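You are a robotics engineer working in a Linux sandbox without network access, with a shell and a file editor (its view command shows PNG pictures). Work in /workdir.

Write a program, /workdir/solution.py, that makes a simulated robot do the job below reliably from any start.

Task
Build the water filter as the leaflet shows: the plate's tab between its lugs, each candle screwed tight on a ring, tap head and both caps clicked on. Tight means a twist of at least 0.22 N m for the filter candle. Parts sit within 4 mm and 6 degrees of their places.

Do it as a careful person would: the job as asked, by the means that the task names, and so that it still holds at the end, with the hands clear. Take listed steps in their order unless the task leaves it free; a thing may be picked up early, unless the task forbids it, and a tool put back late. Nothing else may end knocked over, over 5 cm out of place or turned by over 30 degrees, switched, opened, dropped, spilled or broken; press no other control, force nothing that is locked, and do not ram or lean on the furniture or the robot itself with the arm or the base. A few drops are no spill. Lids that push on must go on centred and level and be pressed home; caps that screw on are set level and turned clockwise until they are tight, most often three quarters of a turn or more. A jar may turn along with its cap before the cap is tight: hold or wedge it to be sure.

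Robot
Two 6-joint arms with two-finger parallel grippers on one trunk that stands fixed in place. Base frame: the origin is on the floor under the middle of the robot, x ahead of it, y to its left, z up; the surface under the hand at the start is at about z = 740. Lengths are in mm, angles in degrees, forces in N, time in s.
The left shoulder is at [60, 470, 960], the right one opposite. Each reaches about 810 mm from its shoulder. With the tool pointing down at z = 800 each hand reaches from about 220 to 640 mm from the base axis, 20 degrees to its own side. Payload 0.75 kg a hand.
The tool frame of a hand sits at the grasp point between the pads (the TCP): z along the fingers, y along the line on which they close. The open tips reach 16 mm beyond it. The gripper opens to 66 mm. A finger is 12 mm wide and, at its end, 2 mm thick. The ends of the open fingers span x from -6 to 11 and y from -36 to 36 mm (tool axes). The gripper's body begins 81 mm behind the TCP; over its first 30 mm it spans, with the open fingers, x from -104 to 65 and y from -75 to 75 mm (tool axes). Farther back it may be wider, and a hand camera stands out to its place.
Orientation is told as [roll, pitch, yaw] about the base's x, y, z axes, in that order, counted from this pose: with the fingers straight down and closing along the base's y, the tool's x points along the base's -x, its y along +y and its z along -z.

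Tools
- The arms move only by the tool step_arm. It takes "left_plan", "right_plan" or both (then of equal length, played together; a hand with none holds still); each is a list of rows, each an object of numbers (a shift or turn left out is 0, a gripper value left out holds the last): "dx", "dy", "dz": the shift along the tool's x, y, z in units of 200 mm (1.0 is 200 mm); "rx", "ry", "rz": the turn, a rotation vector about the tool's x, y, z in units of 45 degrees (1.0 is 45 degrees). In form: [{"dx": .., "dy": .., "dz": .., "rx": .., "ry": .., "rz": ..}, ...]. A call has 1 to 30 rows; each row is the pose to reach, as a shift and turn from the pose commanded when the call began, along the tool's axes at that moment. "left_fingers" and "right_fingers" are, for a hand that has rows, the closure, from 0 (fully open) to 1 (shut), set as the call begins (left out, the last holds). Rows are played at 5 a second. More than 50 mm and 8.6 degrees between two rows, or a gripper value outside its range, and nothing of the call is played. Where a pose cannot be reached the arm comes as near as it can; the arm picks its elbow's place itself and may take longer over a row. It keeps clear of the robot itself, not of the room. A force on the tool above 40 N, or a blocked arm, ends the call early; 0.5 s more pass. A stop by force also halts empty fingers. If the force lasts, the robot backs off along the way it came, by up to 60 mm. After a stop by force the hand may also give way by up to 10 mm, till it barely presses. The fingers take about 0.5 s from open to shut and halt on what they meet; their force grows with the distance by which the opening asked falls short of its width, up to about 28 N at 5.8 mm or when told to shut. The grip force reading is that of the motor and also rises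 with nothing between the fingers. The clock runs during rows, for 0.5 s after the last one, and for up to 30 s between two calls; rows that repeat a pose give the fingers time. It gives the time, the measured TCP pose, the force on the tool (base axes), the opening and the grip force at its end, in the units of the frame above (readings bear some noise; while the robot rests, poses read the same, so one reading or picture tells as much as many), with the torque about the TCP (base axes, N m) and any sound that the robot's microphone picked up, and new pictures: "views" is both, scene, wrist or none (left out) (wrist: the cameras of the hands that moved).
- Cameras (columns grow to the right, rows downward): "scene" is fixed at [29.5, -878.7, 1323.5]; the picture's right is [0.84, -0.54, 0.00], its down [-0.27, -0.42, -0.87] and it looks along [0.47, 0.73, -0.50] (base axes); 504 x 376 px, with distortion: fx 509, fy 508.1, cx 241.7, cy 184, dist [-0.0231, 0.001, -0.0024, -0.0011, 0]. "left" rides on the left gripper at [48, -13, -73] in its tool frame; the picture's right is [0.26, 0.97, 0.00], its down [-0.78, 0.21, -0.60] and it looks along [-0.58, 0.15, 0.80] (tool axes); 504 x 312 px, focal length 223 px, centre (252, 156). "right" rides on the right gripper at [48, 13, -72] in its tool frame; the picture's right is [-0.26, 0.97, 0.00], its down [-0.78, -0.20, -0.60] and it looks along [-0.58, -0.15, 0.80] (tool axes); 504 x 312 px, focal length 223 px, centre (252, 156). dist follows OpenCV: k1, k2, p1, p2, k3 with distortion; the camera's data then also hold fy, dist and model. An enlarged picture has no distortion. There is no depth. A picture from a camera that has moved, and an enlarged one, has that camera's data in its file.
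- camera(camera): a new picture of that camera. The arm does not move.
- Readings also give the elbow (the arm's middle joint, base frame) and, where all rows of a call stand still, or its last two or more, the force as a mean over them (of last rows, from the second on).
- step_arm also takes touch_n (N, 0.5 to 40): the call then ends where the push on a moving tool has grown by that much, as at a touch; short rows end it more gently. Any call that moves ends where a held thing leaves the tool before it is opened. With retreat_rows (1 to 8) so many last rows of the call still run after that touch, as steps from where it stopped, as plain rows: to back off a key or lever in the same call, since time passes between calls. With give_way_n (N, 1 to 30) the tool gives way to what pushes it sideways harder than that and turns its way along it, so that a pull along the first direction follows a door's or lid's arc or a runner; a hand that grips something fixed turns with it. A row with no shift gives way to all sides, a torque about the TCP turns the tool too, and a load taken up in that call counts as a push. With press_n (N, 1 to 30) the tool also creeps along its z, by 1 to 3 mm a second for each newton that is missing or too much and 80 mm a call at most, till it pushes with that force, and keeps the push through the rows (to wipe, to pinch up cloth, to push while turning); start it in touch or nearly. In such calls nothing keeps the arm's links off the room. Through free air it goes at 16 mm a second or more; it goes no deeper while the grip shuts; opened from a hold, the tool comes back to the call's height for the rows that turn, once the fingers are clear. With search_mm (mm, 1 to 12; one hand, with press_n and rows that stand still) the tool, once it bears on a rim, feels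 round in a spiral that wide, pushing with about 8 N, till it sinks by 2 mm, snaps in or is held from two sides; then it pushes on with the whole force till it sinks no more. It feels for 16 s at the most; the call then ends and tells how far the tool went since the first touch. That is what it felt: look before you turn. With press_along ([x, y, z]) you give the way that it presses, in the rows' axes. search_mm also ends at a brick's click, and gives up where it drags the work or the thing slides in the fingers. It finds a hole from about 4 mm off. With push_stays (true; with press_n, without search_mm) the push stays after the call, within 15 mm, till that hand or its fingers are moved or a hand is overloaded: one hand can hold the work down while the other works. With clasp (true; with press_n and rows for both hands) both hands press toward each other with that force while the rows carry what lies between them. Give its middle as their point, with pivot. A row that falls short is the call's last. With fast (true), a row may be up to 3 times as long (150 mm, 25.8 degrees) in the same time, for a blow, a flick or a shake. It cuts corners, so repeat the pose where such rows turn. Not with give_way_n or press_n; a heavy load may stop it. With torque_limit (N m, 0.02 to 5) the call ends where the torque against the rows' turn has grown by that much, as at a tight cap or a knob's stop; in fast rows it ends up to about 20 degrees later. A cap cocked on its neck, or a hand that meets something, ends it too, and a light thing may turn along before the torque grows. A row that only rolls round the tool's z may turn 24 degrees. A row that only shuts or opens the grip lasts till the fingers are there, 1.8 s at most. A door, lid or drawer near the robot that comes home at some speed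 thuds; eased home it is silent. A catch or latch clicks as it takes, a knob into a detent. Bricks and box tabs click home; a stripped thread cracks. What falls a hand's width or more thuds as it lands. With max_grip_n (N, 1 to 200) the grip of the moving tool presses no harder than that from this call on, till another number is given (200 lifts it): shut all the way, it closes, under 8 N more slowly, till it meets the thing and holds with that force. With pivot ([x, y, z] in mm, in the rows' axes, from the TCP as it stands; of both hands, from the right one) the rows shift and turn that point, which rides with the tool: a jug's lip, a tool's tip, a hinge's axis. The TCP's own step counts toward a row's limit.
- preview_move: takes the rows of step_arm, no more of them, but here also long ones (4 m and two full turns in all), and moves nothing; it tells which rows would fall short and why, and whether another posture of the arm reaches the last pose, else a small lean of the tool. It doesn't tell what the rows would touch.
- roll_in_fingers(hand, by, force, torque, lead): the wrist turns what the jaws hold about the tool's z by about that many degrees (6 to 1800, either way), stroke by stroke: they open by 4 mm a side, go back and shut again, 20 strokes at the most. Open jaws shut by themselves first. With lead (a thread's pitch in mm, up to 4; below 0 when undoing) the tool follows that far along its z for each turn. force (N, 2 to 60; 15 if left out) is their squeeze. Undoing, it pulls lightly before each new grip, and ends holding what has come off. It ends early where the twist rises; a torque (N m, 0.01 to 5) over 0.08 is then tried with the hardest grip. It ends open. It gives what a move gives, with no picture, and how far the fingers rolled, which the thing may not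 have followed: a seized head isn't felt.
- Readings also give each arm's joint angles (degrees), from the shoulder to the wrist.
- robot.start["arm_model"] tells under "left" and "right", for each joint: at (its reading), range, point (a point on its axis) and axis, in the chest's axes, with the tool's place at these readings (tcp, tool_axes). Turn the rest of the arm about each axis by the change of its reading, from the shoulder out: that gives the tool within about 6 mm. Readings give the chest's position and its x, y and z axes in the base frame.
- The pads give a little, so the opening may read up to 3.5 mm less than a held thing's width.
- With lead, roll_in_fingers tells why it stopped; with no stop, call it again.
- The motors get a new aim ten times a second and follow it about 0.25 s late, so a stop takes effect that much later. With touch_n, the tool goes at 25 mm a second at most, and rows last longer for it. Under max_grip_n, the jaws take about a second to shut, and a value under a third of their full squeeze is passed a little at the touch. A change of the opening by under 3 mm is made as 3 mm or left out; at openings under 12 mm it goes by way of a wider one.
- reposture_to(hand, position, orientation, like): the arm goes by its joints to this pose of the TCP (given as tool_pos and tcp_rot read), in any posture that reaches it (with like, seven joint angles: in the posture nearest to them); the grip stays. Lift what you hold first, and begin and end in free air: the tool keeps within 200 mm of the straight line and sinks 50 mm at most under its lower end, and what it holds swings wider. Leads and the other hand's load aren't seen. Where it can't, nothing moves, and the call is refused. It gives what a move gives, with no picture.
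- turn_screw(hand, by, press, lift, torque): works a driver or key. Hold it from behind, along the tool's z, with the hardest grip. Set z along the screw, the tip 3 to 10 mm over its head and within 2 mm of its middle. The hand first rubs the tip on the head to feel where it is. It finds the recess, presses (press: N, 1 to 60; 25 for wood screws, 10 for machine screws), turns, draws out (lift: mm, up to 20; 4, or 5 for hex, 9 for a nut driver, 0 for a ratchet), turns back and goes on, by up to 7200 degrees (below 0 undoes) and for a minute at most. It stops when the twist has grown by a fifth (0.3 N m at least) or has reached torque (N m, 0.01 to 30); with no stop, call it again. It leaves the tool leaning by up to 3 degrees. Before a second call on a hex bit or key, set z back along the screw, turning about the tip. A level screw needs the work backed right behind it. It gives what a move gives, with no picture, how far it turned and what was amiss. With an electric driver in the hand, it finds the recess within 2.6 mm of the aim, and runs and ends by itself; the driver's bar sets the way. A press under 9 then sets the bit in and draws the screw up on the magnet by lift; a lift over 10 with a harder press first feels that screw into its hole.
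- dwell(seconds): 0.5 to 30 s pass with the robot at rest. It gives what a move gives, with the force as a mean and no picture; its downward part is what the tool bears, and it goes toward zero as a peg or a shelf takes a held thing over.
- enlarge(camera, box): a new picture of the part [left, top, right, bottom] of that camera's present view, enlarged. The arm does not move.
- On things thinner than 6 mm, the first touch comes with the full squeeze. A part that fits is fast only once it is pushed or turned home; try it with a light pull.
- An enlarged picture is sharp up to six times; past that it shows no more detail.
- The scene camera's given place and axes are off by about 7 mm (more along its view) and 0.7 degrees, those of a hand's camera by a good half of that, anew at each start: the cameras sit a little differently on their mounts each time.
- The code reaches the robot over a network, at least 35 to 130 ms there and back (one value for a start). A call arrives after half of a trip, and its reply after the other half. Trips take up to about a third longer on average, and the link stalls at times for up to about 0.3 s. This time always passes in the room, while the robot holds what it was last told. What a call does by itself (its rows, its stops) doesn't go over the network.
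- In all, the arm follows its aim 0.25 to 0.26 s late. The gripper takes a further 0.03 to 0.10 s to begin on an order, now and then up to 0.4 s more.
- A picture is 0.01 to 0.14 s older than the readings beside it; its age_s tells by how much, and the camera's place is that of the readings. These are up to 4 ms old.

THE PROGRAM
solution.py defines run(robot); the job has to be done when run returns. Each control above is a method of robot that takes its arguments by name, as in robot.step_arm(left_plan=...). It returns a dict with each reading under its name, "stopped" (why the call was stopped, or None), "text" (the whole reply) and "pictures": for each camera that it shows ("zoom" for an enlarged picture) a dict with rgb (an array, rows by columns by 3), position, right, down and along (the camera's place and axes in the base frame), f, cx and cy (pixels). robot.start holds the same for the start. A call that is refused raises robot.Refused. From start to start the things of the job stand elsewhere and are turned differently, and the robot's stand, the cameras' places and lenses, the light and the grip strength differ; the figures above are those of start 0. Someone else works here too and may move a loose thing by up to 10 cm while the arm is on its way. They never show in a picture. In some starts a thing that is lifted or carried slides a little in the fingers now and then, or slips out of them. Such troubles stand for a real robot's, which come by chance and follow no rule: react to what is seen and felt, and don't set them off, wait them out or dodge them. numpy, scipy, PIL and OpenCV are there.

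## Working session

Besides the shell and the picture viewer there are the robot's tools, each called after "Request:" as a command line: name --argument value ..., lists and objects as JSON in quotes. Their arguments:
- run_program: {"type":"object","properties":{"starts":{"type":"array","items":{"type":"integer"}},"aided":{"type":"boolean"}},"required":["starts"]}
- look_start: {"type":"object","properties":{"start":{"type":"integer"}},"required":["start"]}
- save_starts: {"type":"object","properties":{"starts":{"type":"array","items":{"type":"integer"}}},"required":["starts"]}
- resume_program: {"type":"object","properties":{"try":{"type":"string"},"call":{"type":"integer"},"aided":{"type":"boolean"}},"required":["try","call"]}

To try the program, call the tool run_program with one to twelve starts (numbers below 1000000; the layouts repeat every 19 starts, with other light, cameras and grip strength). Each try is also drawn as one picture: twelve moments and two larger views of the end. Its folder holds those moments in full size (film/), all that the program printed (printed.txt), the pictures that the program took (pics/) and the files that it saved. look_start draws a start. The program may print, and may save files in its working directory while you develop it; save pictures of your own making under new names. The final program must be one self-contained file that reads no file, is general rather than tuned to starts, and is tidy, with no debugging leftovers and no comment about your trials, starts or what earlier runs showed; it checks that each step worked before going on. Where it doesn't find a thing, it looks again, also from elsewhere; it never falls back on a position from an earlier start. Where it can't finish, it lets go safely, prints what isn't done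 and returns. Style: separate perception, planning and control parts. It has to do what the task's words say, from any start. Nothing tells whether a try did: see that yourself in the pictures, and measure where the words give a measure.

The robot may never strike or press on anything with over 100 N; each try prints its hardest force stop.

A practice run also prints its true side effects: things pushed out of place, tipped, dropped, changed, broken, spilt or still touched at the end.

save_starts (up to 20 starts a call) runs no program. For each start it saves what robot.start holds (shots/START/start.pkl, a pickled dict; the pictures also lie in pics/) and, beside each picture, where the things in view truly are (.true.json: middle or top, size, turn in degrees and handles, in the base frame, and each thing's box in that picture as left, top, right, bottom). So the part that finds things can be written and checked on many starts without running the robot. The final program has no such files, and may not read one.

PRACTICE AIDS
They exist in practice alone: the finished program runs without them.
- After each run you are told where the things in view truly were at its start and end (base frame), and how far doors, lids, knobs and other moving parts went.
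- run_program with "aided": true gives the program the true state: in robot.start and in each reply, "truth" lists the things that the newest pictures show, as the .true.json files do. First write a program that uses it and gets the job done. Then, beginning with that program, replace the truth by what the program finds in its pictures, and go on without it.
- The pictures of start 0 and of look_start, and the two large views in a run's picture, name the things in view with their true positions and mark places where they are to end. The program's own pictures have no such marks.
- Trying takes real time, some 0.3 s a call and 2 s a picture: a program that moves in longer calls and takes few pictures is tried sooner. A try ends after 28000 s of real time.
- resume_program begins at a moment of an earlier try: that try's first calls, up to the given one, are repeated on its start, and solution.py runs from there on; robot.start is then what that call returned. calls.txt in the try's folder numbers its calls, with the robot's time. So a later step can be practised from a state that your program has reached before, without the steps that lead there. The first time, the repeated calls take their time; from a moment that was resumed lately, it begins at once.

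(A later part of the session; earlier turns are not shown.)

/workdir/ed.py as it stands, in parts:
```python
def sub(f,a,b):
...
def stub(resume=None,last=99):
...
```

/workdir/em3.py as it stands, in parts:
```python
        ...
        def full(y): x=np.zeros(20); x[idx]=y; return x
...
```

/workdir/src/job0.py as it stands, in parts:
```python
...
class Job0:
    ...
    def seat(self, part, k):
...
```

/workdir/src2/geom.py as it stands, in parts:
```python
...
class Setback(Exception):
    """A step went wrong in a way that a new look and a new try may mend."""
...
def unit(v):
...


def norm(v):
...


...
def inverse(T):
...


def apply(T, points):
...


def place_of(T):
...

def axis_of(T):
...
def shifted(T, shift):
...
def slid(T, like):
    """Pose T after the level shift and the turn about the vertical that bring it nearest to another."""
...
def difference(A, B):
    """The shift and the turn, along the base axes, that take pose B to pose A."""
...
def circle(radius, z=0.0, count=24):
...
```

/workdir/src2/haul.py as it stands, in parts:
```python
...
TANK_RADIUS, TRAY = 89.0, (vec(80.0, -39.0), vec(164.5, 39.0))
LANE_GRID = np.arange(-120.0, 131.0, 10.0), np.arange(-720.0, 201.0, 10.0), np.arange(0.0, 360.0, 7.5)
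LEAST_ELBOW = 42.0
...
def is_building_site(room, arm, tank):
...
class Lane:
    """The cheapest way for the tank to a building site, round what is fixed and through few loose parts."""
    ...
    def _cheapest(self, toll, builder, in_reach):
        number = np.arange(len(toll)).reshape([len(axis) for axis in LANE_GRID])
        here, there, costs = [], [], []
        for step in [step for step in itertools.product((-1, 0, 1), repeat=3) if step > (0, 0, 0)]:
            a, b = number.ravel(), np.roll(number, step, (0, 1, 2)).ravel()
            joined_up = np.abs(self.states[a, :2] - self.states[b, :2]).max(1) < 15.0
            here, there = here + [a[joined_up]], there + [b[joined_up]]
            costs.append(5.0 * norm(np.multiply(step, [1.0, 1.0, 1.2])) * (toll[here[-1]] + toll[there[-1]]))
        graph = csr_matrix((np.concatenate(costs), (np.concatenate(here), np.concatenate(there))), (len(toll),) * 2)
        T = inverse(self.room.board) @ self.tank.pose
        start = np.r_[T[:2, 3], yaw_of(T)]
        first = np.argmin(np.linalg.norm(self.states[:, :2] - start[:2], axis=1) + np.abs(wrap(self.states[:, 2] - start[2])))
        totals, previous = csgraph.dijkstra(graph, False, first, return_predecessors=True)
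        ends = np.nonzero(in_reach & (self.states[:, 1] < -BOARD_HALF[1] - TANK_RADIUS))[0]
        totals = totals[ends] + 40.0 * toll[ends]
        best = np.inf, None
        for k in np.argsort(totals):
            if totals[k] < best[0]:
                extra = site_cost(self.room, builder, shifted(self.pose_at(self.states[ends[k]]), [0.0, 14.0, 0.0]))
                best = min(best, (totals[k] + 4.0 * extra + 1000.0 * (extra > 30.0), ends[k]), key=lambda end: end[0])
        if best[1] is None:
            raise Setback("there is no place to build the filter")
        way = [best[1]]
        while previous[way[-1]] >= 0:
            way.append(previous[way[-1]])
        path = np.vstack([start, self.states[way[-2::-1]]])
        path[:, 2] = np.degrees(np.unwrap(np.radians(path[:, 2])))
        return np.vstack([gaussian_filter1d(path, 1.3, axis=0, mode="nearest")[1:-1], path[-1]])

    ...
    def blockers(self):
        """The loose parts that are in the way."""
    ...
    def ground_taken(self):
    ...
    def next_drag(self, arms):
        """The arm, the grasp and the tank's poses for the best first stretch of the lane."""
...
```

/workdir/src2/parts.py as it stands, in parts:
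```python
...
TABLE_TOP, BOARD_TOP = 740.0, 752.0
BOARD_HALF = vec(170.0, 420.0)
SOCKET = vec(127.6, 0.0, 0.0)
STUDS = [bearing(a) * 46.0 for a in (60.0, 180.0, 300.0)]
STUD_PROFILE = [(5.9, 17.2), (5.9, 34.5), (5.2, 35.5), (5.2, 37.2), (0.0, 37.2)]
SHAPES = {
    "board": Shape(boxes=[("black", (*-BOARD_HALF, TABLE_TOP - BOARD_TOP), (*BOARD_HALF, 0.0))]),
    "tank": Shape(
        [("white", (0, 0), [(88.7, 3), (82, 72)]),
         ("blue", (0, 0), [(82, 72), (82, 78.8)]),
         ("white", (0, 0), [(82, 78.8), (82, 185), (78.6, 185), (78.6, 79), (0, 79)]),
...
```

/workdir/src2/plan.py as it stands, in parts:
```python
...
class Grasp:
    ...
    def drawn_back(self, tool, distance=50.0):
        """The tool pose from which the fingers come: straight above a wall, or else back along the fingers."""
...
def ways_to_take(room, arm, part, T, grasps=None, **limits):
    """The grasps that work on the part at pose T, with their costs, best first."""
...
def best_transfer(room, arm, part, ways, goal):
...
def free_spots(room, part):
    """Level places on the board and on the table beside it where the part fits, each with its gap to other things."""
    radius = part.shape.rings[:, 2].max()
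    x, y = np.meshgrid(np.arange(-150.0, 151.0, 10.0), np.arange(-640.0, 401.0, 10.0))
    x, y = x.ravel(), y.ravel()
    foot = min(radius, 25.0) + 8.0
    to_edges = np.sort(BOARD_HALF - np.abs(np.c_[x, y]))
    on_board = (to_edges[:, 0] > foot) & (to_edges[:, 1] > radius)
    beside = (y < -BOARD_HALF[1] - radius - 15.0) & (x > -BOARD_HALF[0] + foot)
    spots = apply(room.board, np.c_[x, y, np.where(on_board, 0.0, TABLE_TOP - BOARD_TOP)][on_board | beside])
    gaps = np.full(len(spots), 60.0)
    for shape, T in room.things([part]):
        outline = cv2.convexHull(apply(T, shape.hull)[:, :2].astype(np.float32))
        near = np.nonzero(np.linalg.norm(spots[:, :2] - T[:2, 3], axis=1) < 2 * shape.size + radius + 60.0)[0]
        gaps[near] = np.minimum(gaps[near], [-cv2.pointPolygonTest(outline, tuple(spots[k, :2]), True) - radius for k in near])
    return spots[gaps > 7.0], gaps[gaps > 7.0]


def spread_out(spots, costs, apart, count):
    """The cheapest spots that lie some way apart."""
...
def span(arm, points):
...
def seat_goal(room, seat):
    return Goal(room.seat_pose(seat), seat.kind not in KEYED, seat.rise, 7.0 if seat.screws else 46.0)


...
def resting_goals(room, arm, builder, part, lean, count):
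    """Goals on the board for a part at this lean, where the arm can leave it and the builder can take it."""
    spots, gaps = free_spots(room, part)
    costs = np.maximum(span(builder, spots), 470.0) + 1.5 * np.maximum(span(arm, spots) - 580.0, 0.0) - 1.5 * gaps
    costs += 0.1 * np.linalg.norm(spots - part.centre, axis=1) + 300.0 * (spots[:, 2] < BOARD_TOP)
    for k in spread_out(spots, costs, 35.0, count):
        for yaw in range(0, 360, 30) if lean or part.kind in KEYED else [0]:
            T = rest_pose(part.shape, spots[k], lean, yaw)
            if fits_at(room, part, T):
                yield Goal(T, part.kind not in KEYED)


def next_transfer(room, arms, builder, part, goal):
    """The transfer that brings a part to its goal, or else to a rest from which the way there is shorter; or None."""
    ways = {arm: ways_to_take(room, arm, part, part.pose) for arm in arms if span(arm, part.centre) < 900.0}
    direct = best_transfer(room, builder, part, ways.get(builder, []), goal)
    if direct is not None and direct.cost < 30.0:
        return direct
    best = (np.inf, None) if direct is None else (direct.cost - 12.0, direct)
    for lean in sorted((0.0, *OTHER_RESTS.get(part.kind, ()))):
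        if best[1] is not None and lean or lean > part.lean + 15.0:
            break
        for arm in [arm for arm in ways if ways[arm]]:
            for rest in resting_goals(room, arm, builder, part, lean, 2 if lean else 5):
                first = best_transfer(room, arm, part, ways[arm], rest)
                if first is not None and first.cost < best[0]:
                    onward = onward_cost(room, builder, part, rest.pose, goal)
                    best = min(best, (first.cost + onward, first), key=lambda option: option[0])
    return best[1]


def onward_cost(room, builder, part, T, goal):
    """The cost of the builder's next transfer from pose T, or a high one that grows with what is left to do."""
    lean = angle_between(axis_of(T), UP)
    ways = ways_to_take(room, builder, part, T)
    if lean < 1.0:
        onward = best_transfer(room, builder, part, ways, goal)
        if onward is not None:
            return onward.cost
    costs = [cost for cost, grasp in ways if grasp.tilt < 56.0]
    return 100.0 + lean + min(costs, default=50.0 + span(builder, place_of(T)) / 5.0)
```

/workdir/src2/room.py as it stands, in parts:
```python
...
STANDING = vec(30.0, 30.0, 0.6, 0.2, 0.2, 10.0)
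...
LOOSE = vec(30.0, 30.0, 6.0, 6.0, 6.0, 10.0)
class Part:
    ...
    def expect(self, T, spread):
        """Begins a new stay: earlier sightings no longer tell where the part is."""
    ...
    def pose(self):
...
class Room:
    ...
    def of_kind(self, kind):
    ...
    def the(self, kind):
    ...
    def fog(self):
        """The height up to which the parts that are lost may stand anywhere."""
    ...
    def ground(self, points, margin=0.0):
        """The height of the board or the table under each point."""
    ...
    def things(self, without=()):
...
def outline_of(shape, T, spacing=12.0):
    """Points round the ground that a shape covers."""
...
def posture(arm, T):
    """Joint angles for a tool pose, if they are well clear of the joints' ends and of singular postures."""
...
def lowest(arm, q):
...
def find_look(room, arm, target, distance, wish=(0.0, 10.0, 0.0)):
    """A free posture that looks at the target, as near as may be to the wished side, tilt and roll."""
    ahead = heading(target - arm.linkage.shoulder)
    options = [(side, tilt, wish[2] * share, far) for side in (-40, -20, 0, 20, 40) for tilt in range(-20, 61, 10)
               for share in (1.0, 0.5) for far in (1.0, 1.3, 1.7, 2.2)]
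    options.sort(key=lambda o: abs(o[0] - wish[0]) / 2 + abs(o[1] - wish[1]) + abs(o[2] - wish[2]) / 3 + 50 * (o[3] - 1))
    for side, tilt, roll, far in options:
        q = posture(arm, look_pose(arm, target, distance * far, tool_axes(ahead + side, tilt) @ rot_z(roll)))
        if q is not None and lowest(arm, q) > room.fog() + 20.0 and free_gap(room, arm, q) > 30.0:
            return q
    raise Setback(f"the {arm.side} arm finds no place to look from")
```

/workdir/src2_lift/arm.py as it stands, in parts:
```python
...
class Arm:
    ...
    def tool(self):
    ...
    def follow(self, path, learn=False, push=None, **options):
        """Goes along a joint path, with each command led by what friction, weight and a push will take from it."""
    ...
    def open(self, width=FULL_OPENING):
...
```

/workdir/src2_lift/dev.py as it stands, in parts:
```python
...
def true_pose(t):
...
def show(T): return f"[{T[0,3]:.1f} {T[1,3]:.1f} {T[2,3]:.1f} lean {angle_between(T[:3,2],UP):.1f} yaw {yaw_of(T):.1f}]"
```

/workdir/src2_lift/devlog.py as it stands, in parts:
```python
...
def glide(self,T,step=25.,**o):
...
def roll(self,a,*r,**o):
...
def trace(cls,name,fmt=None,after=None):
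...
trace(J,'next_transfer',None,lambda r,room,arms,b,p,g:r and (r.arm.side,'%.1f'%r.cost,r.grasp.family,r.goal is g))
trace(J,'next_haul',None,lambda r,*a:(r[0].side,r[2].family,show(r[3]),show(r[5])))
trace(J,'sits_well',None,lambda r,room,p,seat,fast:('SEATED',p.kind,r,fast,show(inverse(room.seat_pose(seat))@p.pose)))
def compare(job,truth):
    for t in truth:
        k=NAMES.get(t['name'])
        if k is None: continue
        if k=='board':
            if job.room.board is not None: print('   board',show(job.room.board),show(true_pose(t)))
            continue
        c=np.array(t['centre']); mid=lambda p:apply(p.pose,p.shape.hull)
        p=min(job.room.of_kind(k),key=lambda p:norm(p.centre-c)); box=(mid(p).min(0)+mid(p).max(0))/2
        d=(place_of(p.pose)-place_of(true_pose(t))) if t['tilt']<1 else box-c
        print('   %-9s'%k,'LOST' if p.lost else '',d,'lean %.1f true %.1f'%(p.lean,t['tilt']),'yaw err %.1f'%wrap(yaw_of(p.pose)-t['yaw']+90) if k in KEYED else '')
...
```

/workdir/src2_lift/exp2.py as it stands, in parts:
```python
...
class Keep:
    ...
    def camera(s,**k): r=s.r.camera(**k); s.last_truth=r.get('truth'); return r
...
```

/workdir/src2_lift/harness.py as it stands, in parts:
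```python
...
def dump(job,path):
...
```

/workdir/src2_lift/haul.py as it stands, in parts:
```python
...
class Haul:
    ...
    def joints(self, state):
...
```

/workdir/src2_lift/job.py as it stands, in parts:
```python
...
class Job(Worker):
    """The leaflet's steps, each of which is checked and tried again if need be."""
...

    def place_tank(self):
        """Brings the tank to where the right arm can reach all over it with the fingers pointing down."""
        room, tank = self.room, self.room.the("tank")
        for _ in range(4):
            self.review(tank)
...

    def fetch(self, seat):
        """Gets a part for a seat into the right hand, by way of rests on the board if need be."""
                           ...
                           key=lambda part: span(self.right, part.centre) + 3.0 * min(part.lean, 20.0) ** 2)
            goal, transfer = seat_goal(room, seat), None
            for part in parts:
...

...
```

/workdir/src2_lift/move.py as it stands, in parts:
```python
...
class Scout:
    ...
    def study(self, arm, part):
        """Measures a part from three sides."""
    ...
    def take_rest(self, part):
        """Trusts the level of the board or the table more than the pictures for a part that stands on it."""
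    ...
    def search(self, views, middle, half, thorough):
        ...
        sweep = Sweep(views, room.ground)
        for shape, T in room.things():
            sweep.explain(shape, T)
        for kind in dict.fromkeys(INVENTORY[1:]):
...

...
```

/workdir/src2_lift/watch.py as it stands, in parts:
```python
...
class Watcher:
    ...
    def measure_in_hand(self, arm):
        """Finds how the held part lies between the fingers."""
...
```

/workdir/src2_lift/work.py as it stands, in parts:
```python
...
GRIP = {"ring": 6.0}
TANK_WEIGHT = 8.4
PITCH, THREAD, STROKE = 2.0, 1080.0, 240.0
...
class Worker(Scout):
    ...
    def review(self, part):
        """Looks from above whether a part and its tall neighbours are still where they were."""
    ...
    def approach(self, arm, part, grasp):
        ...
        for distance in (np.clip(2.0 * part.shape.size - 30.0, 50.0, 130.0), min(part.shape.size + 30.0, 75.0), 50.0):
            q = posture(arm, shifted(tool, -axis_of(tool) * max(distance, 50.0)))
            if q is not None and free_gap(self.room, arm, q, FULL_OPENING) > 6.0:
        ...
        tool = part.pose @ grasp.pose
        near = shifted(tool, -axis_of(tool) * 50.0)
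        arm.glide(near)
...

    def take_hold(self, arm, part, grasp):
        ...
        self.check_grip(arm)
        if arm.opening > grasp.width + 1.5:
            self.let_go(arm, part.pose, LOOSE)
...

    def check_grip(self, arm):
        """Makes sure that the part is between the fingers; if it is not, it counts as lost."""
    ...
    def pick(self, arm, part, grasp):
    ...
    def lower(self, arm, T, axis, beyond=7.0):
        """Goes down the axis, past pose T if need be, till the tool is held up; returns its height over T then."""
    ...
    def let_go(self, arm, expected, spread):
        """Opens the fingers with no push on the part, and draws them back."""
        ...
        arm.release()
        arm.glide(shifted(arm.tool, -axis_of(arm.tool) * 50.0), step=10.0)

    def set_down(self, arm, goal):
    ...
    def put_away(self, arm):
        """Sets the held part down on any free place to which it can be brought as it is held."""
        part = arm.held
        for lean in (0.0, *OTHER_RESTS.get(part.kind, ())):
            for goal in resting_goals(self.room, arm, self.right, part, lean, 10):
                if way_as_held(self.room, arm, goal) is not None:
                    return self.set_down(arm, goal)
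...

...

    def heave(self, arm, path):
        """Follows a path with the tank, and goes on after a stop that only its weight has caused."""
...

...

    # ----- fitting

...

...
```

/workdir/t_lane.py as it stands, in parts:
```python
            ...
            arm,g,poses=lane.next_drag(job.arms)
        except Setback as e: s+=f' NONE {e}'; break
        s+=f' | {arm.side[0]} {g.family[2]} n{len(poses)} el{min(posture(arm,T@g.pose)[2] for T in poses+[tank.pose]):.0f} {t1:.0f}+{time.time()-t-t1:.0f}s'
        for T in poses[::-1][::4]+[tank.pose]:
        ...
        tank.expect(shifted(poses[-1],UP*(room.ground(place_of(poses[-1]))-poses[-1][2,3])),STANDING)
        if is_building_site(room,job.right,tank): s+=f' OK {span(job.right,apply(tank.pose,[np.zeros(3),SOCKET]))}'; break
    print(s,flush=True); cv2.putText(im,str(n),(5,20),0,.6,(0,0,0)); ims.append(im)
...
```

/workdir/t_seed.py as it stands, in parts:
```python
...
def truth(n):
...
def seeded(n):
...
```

View /tmp/a.png

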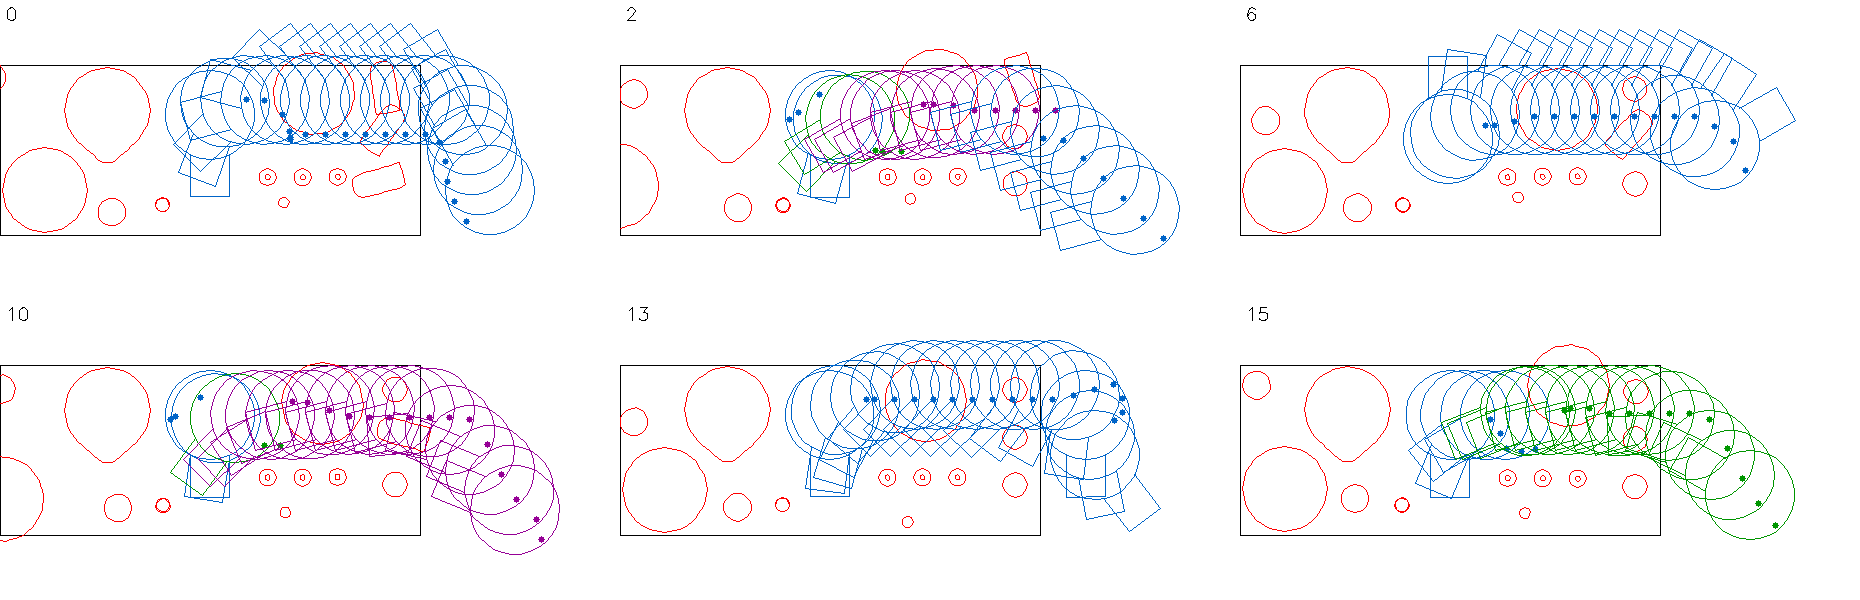

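```bash
cd /workdir; python3 - <<'E'
from ed import *
import re
sub('haul.py','costs.append(5.0 * norm(np.multiply(step, [1.0, 1.0, 1.2])) * (toll[here[-1]] + toll[there[-1]]))',
 'length = norm(step[:2]) + 1.0 * abs(step[2]) if any(step[:2]) else 3.0\n            costs.append(5.0 * length * (toll[here[-1]] + toll[there[-1]]))')
sub('haul.py','np.arange(-120.0, 131.0, 10.0)','np.arange(-120.0, 111.0, 10.0)')
s=open('src2/work.py').read()
a=s.index('    def heave(self'); b=s.index('    # ----- fitting')
s=s[:a]+'''    def heave(self, arm, poses):
        """Goes through some poses with the tank in tow, and goes on after a stop that only friction has caused."""
        path = [arm.linkage.inverse(T) for T in poses]
        for _ in range(3):
            if any(q is None for q in path):
                raise Setback(f"the tank is beyond the {arm.side} arm's reach")
            try:
                return arm.follow(path, push=TANK_DRAG * unit((place_of(poses[-1]) - place_of(arm.tool)) * [1.0, 1.0, 0.0]) + UP * 2.0)
            except Setback:
                self.check_grip(arm)
                nearest = int(np.argmin([np.abs(q - arm.joints).max() for q in path]))
                path = path[min(nearest + 1, len(path) - 1):]
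        raise Setback("the tank is stuck")

    def drag(self, arm, grasp, poses):
        """Slides the tank through some poses; the hand makes up for how it turns between the fingers."""
        tank = self.room.the("tank")
        self.take_hold(arm, tank, grasp)
        slip = pose()
        for first in range(0, len(poses), 4):
            self.heave(arm, [T @ inverse(slip) @ grasp.pose for T in poses[first:first + 4]])
            self.check_grip(arm)
            self.watcher.measure_in_hand(arm)
            slip = inverse(slid(poses[0], arm.tool @ inverse(grasp.pose))) @ slid(poses[0], arm.tool @ arm.in_hand)
        self.leave_tank(arm)

    def leave_tank(self, arm):
        T = arm.tool @ arm.in_hand
        rest = slid(pose(UP * self.room.ground(place_of(T))), T)
        self.lower(arm, slid(rest @ arm.grasp.pose, arm.tool), UP, 2.0)
        self.let_go(arm, slid(rest, arm.tool @ arm.in_hand), LOOSE)

'''+s[b:]
s=s.replace('TANK_WEIGHT = 8.4','TANK_DRAG = 4.0')
open('src2/work.py','w').write(s)
sub('work.py','q = posture(arm, shifted(tool, -axis_of(tool) * max(distance, 50.0)))','q = posture(arm, grasp.drawn_back(tool, max(distance, 50.0)))')
sub('work.py','near = shifted(tool, -axis_of(tool) * 50.0)','near = grasp.drawn_back(tool)')
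sub('work.py','arm.glide(shifted(arm.tool, -axis_of(arm.tool) * 50.0), step=10.0)','arm.glide(arm.grasp.drawn_back(arm.tool), step=10.0)')
sub('work.py','if arm.opening > grasp.width + 1.5:','if arm.opening > grasp.width + (4.0 if grasp.on_wall else 1.5):')
sub('work.py','''        part = arm.held
        for lean in (0.0, *OTHER''','''        part = arm.held
        if part.kind == "tank":
            return self.leave_tank(arm)
        for lean in (0.0, *OTHER''')
# rests
sub('plan.py','''    x, y = np.meshgrid(np.arange(-150.0, 151.0, 10.0), np.arange(-640.0, 401.0, 10.0))''','''    x, y = np.meshgrid(np.arange(-270.0, 151.0, 10.0), np.arange(-1000.0, 401.0, 10.0))''')
sub('plan.py','''    beside = (y < -BOARD_HALF[1] - radius - 15.0) & (x > -BOARD_HALF[0] + foot)
''','''    beside = (y < -BOARD_HALF[1] - radius - 15.0) & (y > TABLE_SEAM + foot + 15.0) & (x > -200.0 + radius)
    beside |= (y < TABLE_SEAM - foot - 15.0) & (x > -280.0 + radius)
''')
sub('parts.py','BOARD_HALF = vec(170.0, 420.0)\n','BOARD_HALF = vec(170.0, 420.0)\nTABLE_SEAM = -580.0  # where the next table begins, to the right of the board\'s middle\n')
sub('plan.py','''    gaps = np.full(len(spots), 60.0)
    for shape, T in room.things([part]):
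        outline = cv2.convexHull(apply(T, shape.hull)[:, :2].astype(np.float32))
        near = np.nonzero(np.linalg.norm(spots[:, :2] - T[:2, 3], axis=1) < 2 * shape.size + radius + 60.0)[0]
        gaps[near] = np.minimum(gaps[near], [-cv2.pointPolygonTest(outline, tuple(spots[k, :2]), True) - radius for k in near])
''','''    gaps = np.full(len(spots), 60.0)
    for shape, T in [*room.things([part]), *room.reserved]:
        outline = outline_of(shape, T)
        offsets = spots[:, None, :2] - outline
        sides = np.roll(outline, -1, axis=0) - outline
        inside = (sides[:, 0] * offsets[..., 1] - sides[:, 1] * offsets[..., 0] > 0.0).all(1)
        elbow_room = 25.0 * (shape is SHAPES["tank"])
        gaps = np.minimum(gaps, np.linalg.norm(offsets, axis=2).min(1) * ~inside - radius - elbow_room)
''')
sub('plan.py','''    costs += 0.1 * np.linalg.norm(spots - part.centre, axis=1) + 300.0 * (spots[:, 2] < BOARD_TOP)
''','''    costs += 0.1 * np.linalg.norm(spots - part.centre, axis=1) + 2.0 * np.maximum(300.0 - span(builder, spots), 0.0)
''')
sub('plan.py','np.maximum(span(builder, spots), 470.0)','np.maximum(span(builder, spots), 450.0)')
sub('plan.py','"""Goals on the board for a part','"""Goals for a part')
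sub('plan.py','''    """The transfer that brings a part to its goal, or else to a rest from which the way there is shorter; or None."""''',
'''    """The transfer that brings a part to its goal, or else to a rest from which the way there is shorter; or None.

    With no goal, the part is to stand upright at a rest where the builder can take it with ease.
    """''')
sub('plan.py','direct = best_transfer(room, builder, part, ways.get(builder, []), goal)','direct = goal and best_transfer(room, builder, part, ways.get(builder, []), goal)')
sub('plan.py','''    if lean < 1.0:
        onward =''','''    if lean < 1.0 and goal is None and ways:
        return ways[0][0]
    if lean < 1.0 and goal is not None:
        onward =''')
sub('plan.py','7.0 if seat.screws else 46.0)','7.0 if seat.screws else 21.0 if seat.clicks or seat.kind == "barrel" else 41.0)')
sub('room.py','if q is not None and lowest(arm, q) > room.fog() + 20.0','if q is not None and q[2] > 44.0 and lowest(arm, q) > room.fog() + 20.0')
s=open('src2/job.py').read()
a=s.index('    def place_tank'); b=s.index('    def fetch')
s=s[:a]+'''    def stand_aside(self, part):
        """Moves a part towards an upright rest out of the way."""
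        self.review(part)
        transfer = next_transfer(self.room, self.arms, self.right, part, None)
        if transfer is None:
            raise Setback(f"no arm can move the {part.kind} aside")
        self.pick(transfer.arm, part, transfer.grasp)
        self.set_down(transfer.arm, transfer.goal)

    def place_tank(self):
        """Slides the tank to where the right arm can reach all over it with the fingers pointing down."""
        room, tank = self.room, self.room.the("tank")
        for _ in range(16):
            if is_building_site(room, self.right, tank):
                room.reserved = ()
                return self.study(self.right, tank)
            lane = Lane(room, self.right, self.arms)
            room.reserved = lane.ground_taken()
            rolling = [part for part in room.of_kind("candle") if part.lean > 45.0]
            in_the_way = sorted({*lane.blockers(), *rolling}, key=lambda part: (part not in rolling, -part.shape.size, span(self.right, part.centre)))
            if in_the_way:
                self.stand_aside(in_the_way[0])
            else:
                self.drag(*lane.next_drag(self.arms))
                self.review(tank)
                self.take_rest(tank)
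        raise Setback("the tank is not within reach yet")

'''+s[b:]
open('src2/job.py','w').write(s)
sub('devlog.py',"trace(J,'next_haul',None,lambda r,*a:(r[0].side,r[2].family,show(r[3]),show(r[5])))","""trace(Lane,'next_drag',None,lambda r,*a:(r[0].side,r[1].family,len(r[2]),show(r[2][-1])))
_heave=Job.heave
def heave(s,arm,poses):
    _heave(s,arm,poses); want=poses[-1]@inverse(arm.grasp.pose); tr=''
    if 'truth' in arm.robot.start:
        tr=[t for t in arm.robot.camera(camera=arm.side)['truth'] if t['name']=='filter tank']
        tr=tr and (difference(true_pose(tr[0]),arm.tool@inverse(arm.grasp.pose))[[0,1,2,5]],tr[0]['tilt'])
    print('    heave miss',difference(arm.tool,poses[-1]),'F',arm.force,'el %.0f open %.1f'%(arm.joints[2],arm.opening),'true slip',tr)
Job.heave=heave""")
E
cat > t_clear.py <<'E'
from t_seed import *
ims=[]
for n in map(int,sys.argv[1:]):
    job=seeded(n); room=job.room; tank=room.the('tank'); s=f'{n}'; t=time.time()
    im=np.full((340,720,3),255,np.uint8); P=lambda p:np.c_[(420-p[:,1])/2,(300-p[:,0])/2].astype(np.int32)
    cv2.polylines(im,[P(np.array([[170,420],[170,-420],[-170,-420],[-170,420]]))],True,(0,0,0))
    for sh,T in room.things([tank]): cv2.polylines(im,[P(outline_of(sh,inverse(room.board)@T))],True,(190,190,255))
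    for k in range(16):
        if is_building_site(room,job.right,tank): s+=f' OK {span(job.right,apply(tank.pose,[np.zeros(3),SOCKET]))}'; break
        try:
            lane=Lane(room,job.right,job.arms); room.reserved=lane.ground_taken()
            rolling = [part for part in room.of_kind("candle") if part.lean > 45.0]
            way = sorted({*lane.blockers(), *rolling}, key=lambda part: (part not in rolling, -part.shape.size, span(job.right, part.centre)))
            if way:
                p=way[0]; tr=next_transfer(room,job.arms,job.right,p,None)
                if tr is None: s+=' NOWAY '+p.kind; break
                p.expect(tr.result,STANDING); s+=f' {p.kind[:3]}{"L" if p.lean>45 else ""}:{tr.arm.side[0]}{tr.cost:.0f}'; continue
            arm,g,poses=lane.next_drag(job.arms)
        except Setback as e: s+=f' NONE {e}'; break
        s+=f' | {arm.side[0]} {g.family[2]} n{len(poses)} el{min(posture(arm,T@g.pose)[2] for T in poses+[tank.pose]):.0f}'
        for T in poses[::-1][::4]+[tank.pose]:
            X=inverse(room.board)@T; c=[(200,100,0),(0,150,0),(150,0,150)][k%3]
            cv2.polylines(im,[P(apply(X,circle(89,0,30)))],True,c); cv2.polylines(im,[P(apply(X,[[80,39,0],[164,39,0],[164,-39,0],[80,-39,0]]))],False,c)
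            cv2.circle(im,tuple(P(apply(X,[place_of(g.pose)]))[0].tolist()),3,c,-1)
        tank.expect(shifted(poses[-1],UP*(room.ground(place_of(poses[-1]))-poses[-1][2,3])),STANDING)
    for sh,T in room.things([tank]): cv2.polylines(im,[P(outline_of(sh,inverse(room.board)@T))],True,(0,0,255))
    print(s,'%.0fs'%(time.time()-t),flush=True); cv2.putText(im,str(n),(5,20),0,.6,(0,0,0)); ims.append(im)
ims+=[ims[0]*0]*(-len(ims)%3); cv2.imwrite('/tmp/a.png',np.vstack([np.hstack(ims[k:k+3]) for k in range(0,len(ims),3)]))
E
python3 t_clear.py 0 2 6 10 13 15
```

```text
0 can:r17 NOWAY candle 6s
2 NOWAY candle 2s
6 NOWAY candle 5s
10 canL:r17 can:r16 bar:r16 can:r13 | l 45 n8 el44 | l 52 n5 el42 | r 52 n54 el50 OK [386.2 437.1] 32s
13 bar:r0 can:r0 can:r0 | r 15 n63 el56 OK [385.7 321.1] 24s
15 bar:r13 can:r0 can:r8 | l 45 n14 el45 | r -30 n55 el57 OK [375.8 341.6] 30s
```

```bash
cd /workdir; cat > /tmp/t.py <<'E'
import sys; sys.path[:0]=['/workdir']
from t_seed import *
for n in (0,2,6):
    job=seeded(n); room=job.room
    for p in room.of_kind('candle'):
        if p.lean>45:
            w=ways_to_take(room,job.right,p,p.pose); t=[t for t in truth(n) if t['name']=='filter candle' and norm(vec(*t['centre'])-p.centre)<8][0]
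            print(n,show(p.pose),t['yaw'],t.get('size'),len(w),[(round(c),g.family) for c,g in w[:5]])
E
python3 /tmp/t.py; grep -h "identify ('candle', True" runs/036_start0/log.txt runs/037_start6/log.txt | head -6 | cut -c1-150
```

```text
0 [538.4 -448.8 769.7 lean 90.5 yaw -169.0] 11.0 [49.0, 49.0, 103.0] 0 []
 < identify ('candle', True, 1, '[526.1 -397.2 776.7 lean 90.5 yaw 58.5]', '[527.7 -401.5 776.1 lean 89.8 yaw -123.4]') 0s
 < identify ('candle', True, 1, '[346.5 -447.9 776.7 lean 90.5 yaw -166.0]', '[344.8 -450.1 776.0 lean 90.0 yaw 55.6]') 0s
 < identify ('candle', True, 1, '[592.1 -492.1 776.7 lean 90.5 yaw -81.8]', '[592.2 -491.1 776.1 lean 89.8 yaw 101.6]') 1s
 < identify ('candle', True, 1, '[547.8 -309.1 752.0 lean 0.0 yaw 0.0]', '[549.8 -310.9 752.1 lean 0.1 yaw -0.2]') 0s
 < identify ('candle', True, 1, '[425.5 -261.6 776.7 lean 90.5 yaw 135.6]', '[424.5 -262.3 776.1 lean 90.2 yaw 132.3]') 1s
 < identify ('candle', True, 1, '[359.6 -303.4 752.0 lean 0.0 yaw 0.0]', '[359.7 -303.9 752.0 lean 0.1 yaw -0.1]') 0sTraceback (most recent call last):
  File "/tmp/t.py", line 7, in <module>
    w=ways_to_take(room,job.right,p,p.pose); t=[t for t in truth(n) if t['name']=='filter candle' and norm(vec(*t['centre'])-p.centre)<8][0]
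                                               ~~~~~~~~~~~~~~~~~~~~~~~~~~~~~~~~~~~~~~~~~~~~~~~~~~~~~~~~~~~~~~~~~~~~~~~~~~~~~~~~~~~~~~~~~~^^^
IndexError: list index out of range
```

```bash
cd /workdir; python3 - <<'E'
from ed import *
s=open('src2/job.py').read()
a=s.index('    def stand_aside'); b=s.index('    def place_tank')
s=s[:a]+'''    def next_move(self, parts, goal):
        """The first of some parts that an arm can bring nearer to the goal, and the transfer that does so."""
        for part in parts:
            self.review(part)
            transfer = next_transfer(self.room, self.arms, self.right, part, goal)
            if transfer is not None:
                return part, transfer
        raise Setback(f"no arm can take the {parts[0].kind} where it is")

    def clear_lane(self, lane):
        """Moves one part that is in the tank's way, or stands up a candle that might roll; tells whether there was one."""
        room, blockers = self.room, lane.blockers()
        room.reserved = lane.ground_taken()
        rolling = [part for part in room.of_kind("candle") if part.lean > 45.0]
        parts = sorted({*blockers, *rolling}, key=lambda part: (part not in rolling, -part.shape.size, span(self.right, part.centre)))
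        if parts:
            part, transfer = self.next_move(parts, None)
            self.pick(transfer.arm, part, transfer.grasp)
            self.set_down(transfer.arm, transfer.goal)
        return bool(parts)

'''+s[b:]
a=s.index('            room.reserved = lane.ground_taken()\n            rolling'); b=s.index('                self.drag(*lane')
s=s[:a]+'            if not self.clear_lane(lane):\n'+s[b:]
a=s.index('            goal, transfer = seat_goal(room, seat), None'); b=s.index('            self.pick(transfer.arm, part, transfer.grasp)\n            if transfer.goal is goal')
s=s[:a]+'''            goal = seat_goal(room, seat)
            part, transfer = self.next_move(parts, goal)
'''+s[b:]
open('src2/job.py','w').write(s)
sub('move.py','for shape, T in room.things():\n            sweep.explain','for shape, T in room.things() + [(LEAFLET_STAND, room.board)]:\n            sweep.explain')
sub('devlog.py','def compare(job,truth):','''_sweep=Job.sweep
def sweep(s,*a,**k):
    v=_sweep(s,*a,**k)
    if s.room.board is None: pickle.dump(([dict(rgb=x.rgb,f=x.f,cx=x.cx,cy=x.cy,pose=x.pose,hidden=x.hidden) for x in v],s.room.the('tank').pose,s.right.robot.start.get('truth')),open('views.pkl','wb'))
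    return v
Job.sweep=sweep
def compare(job,truth):''')
stub(None,3)
E
```

```text
(no output)
```

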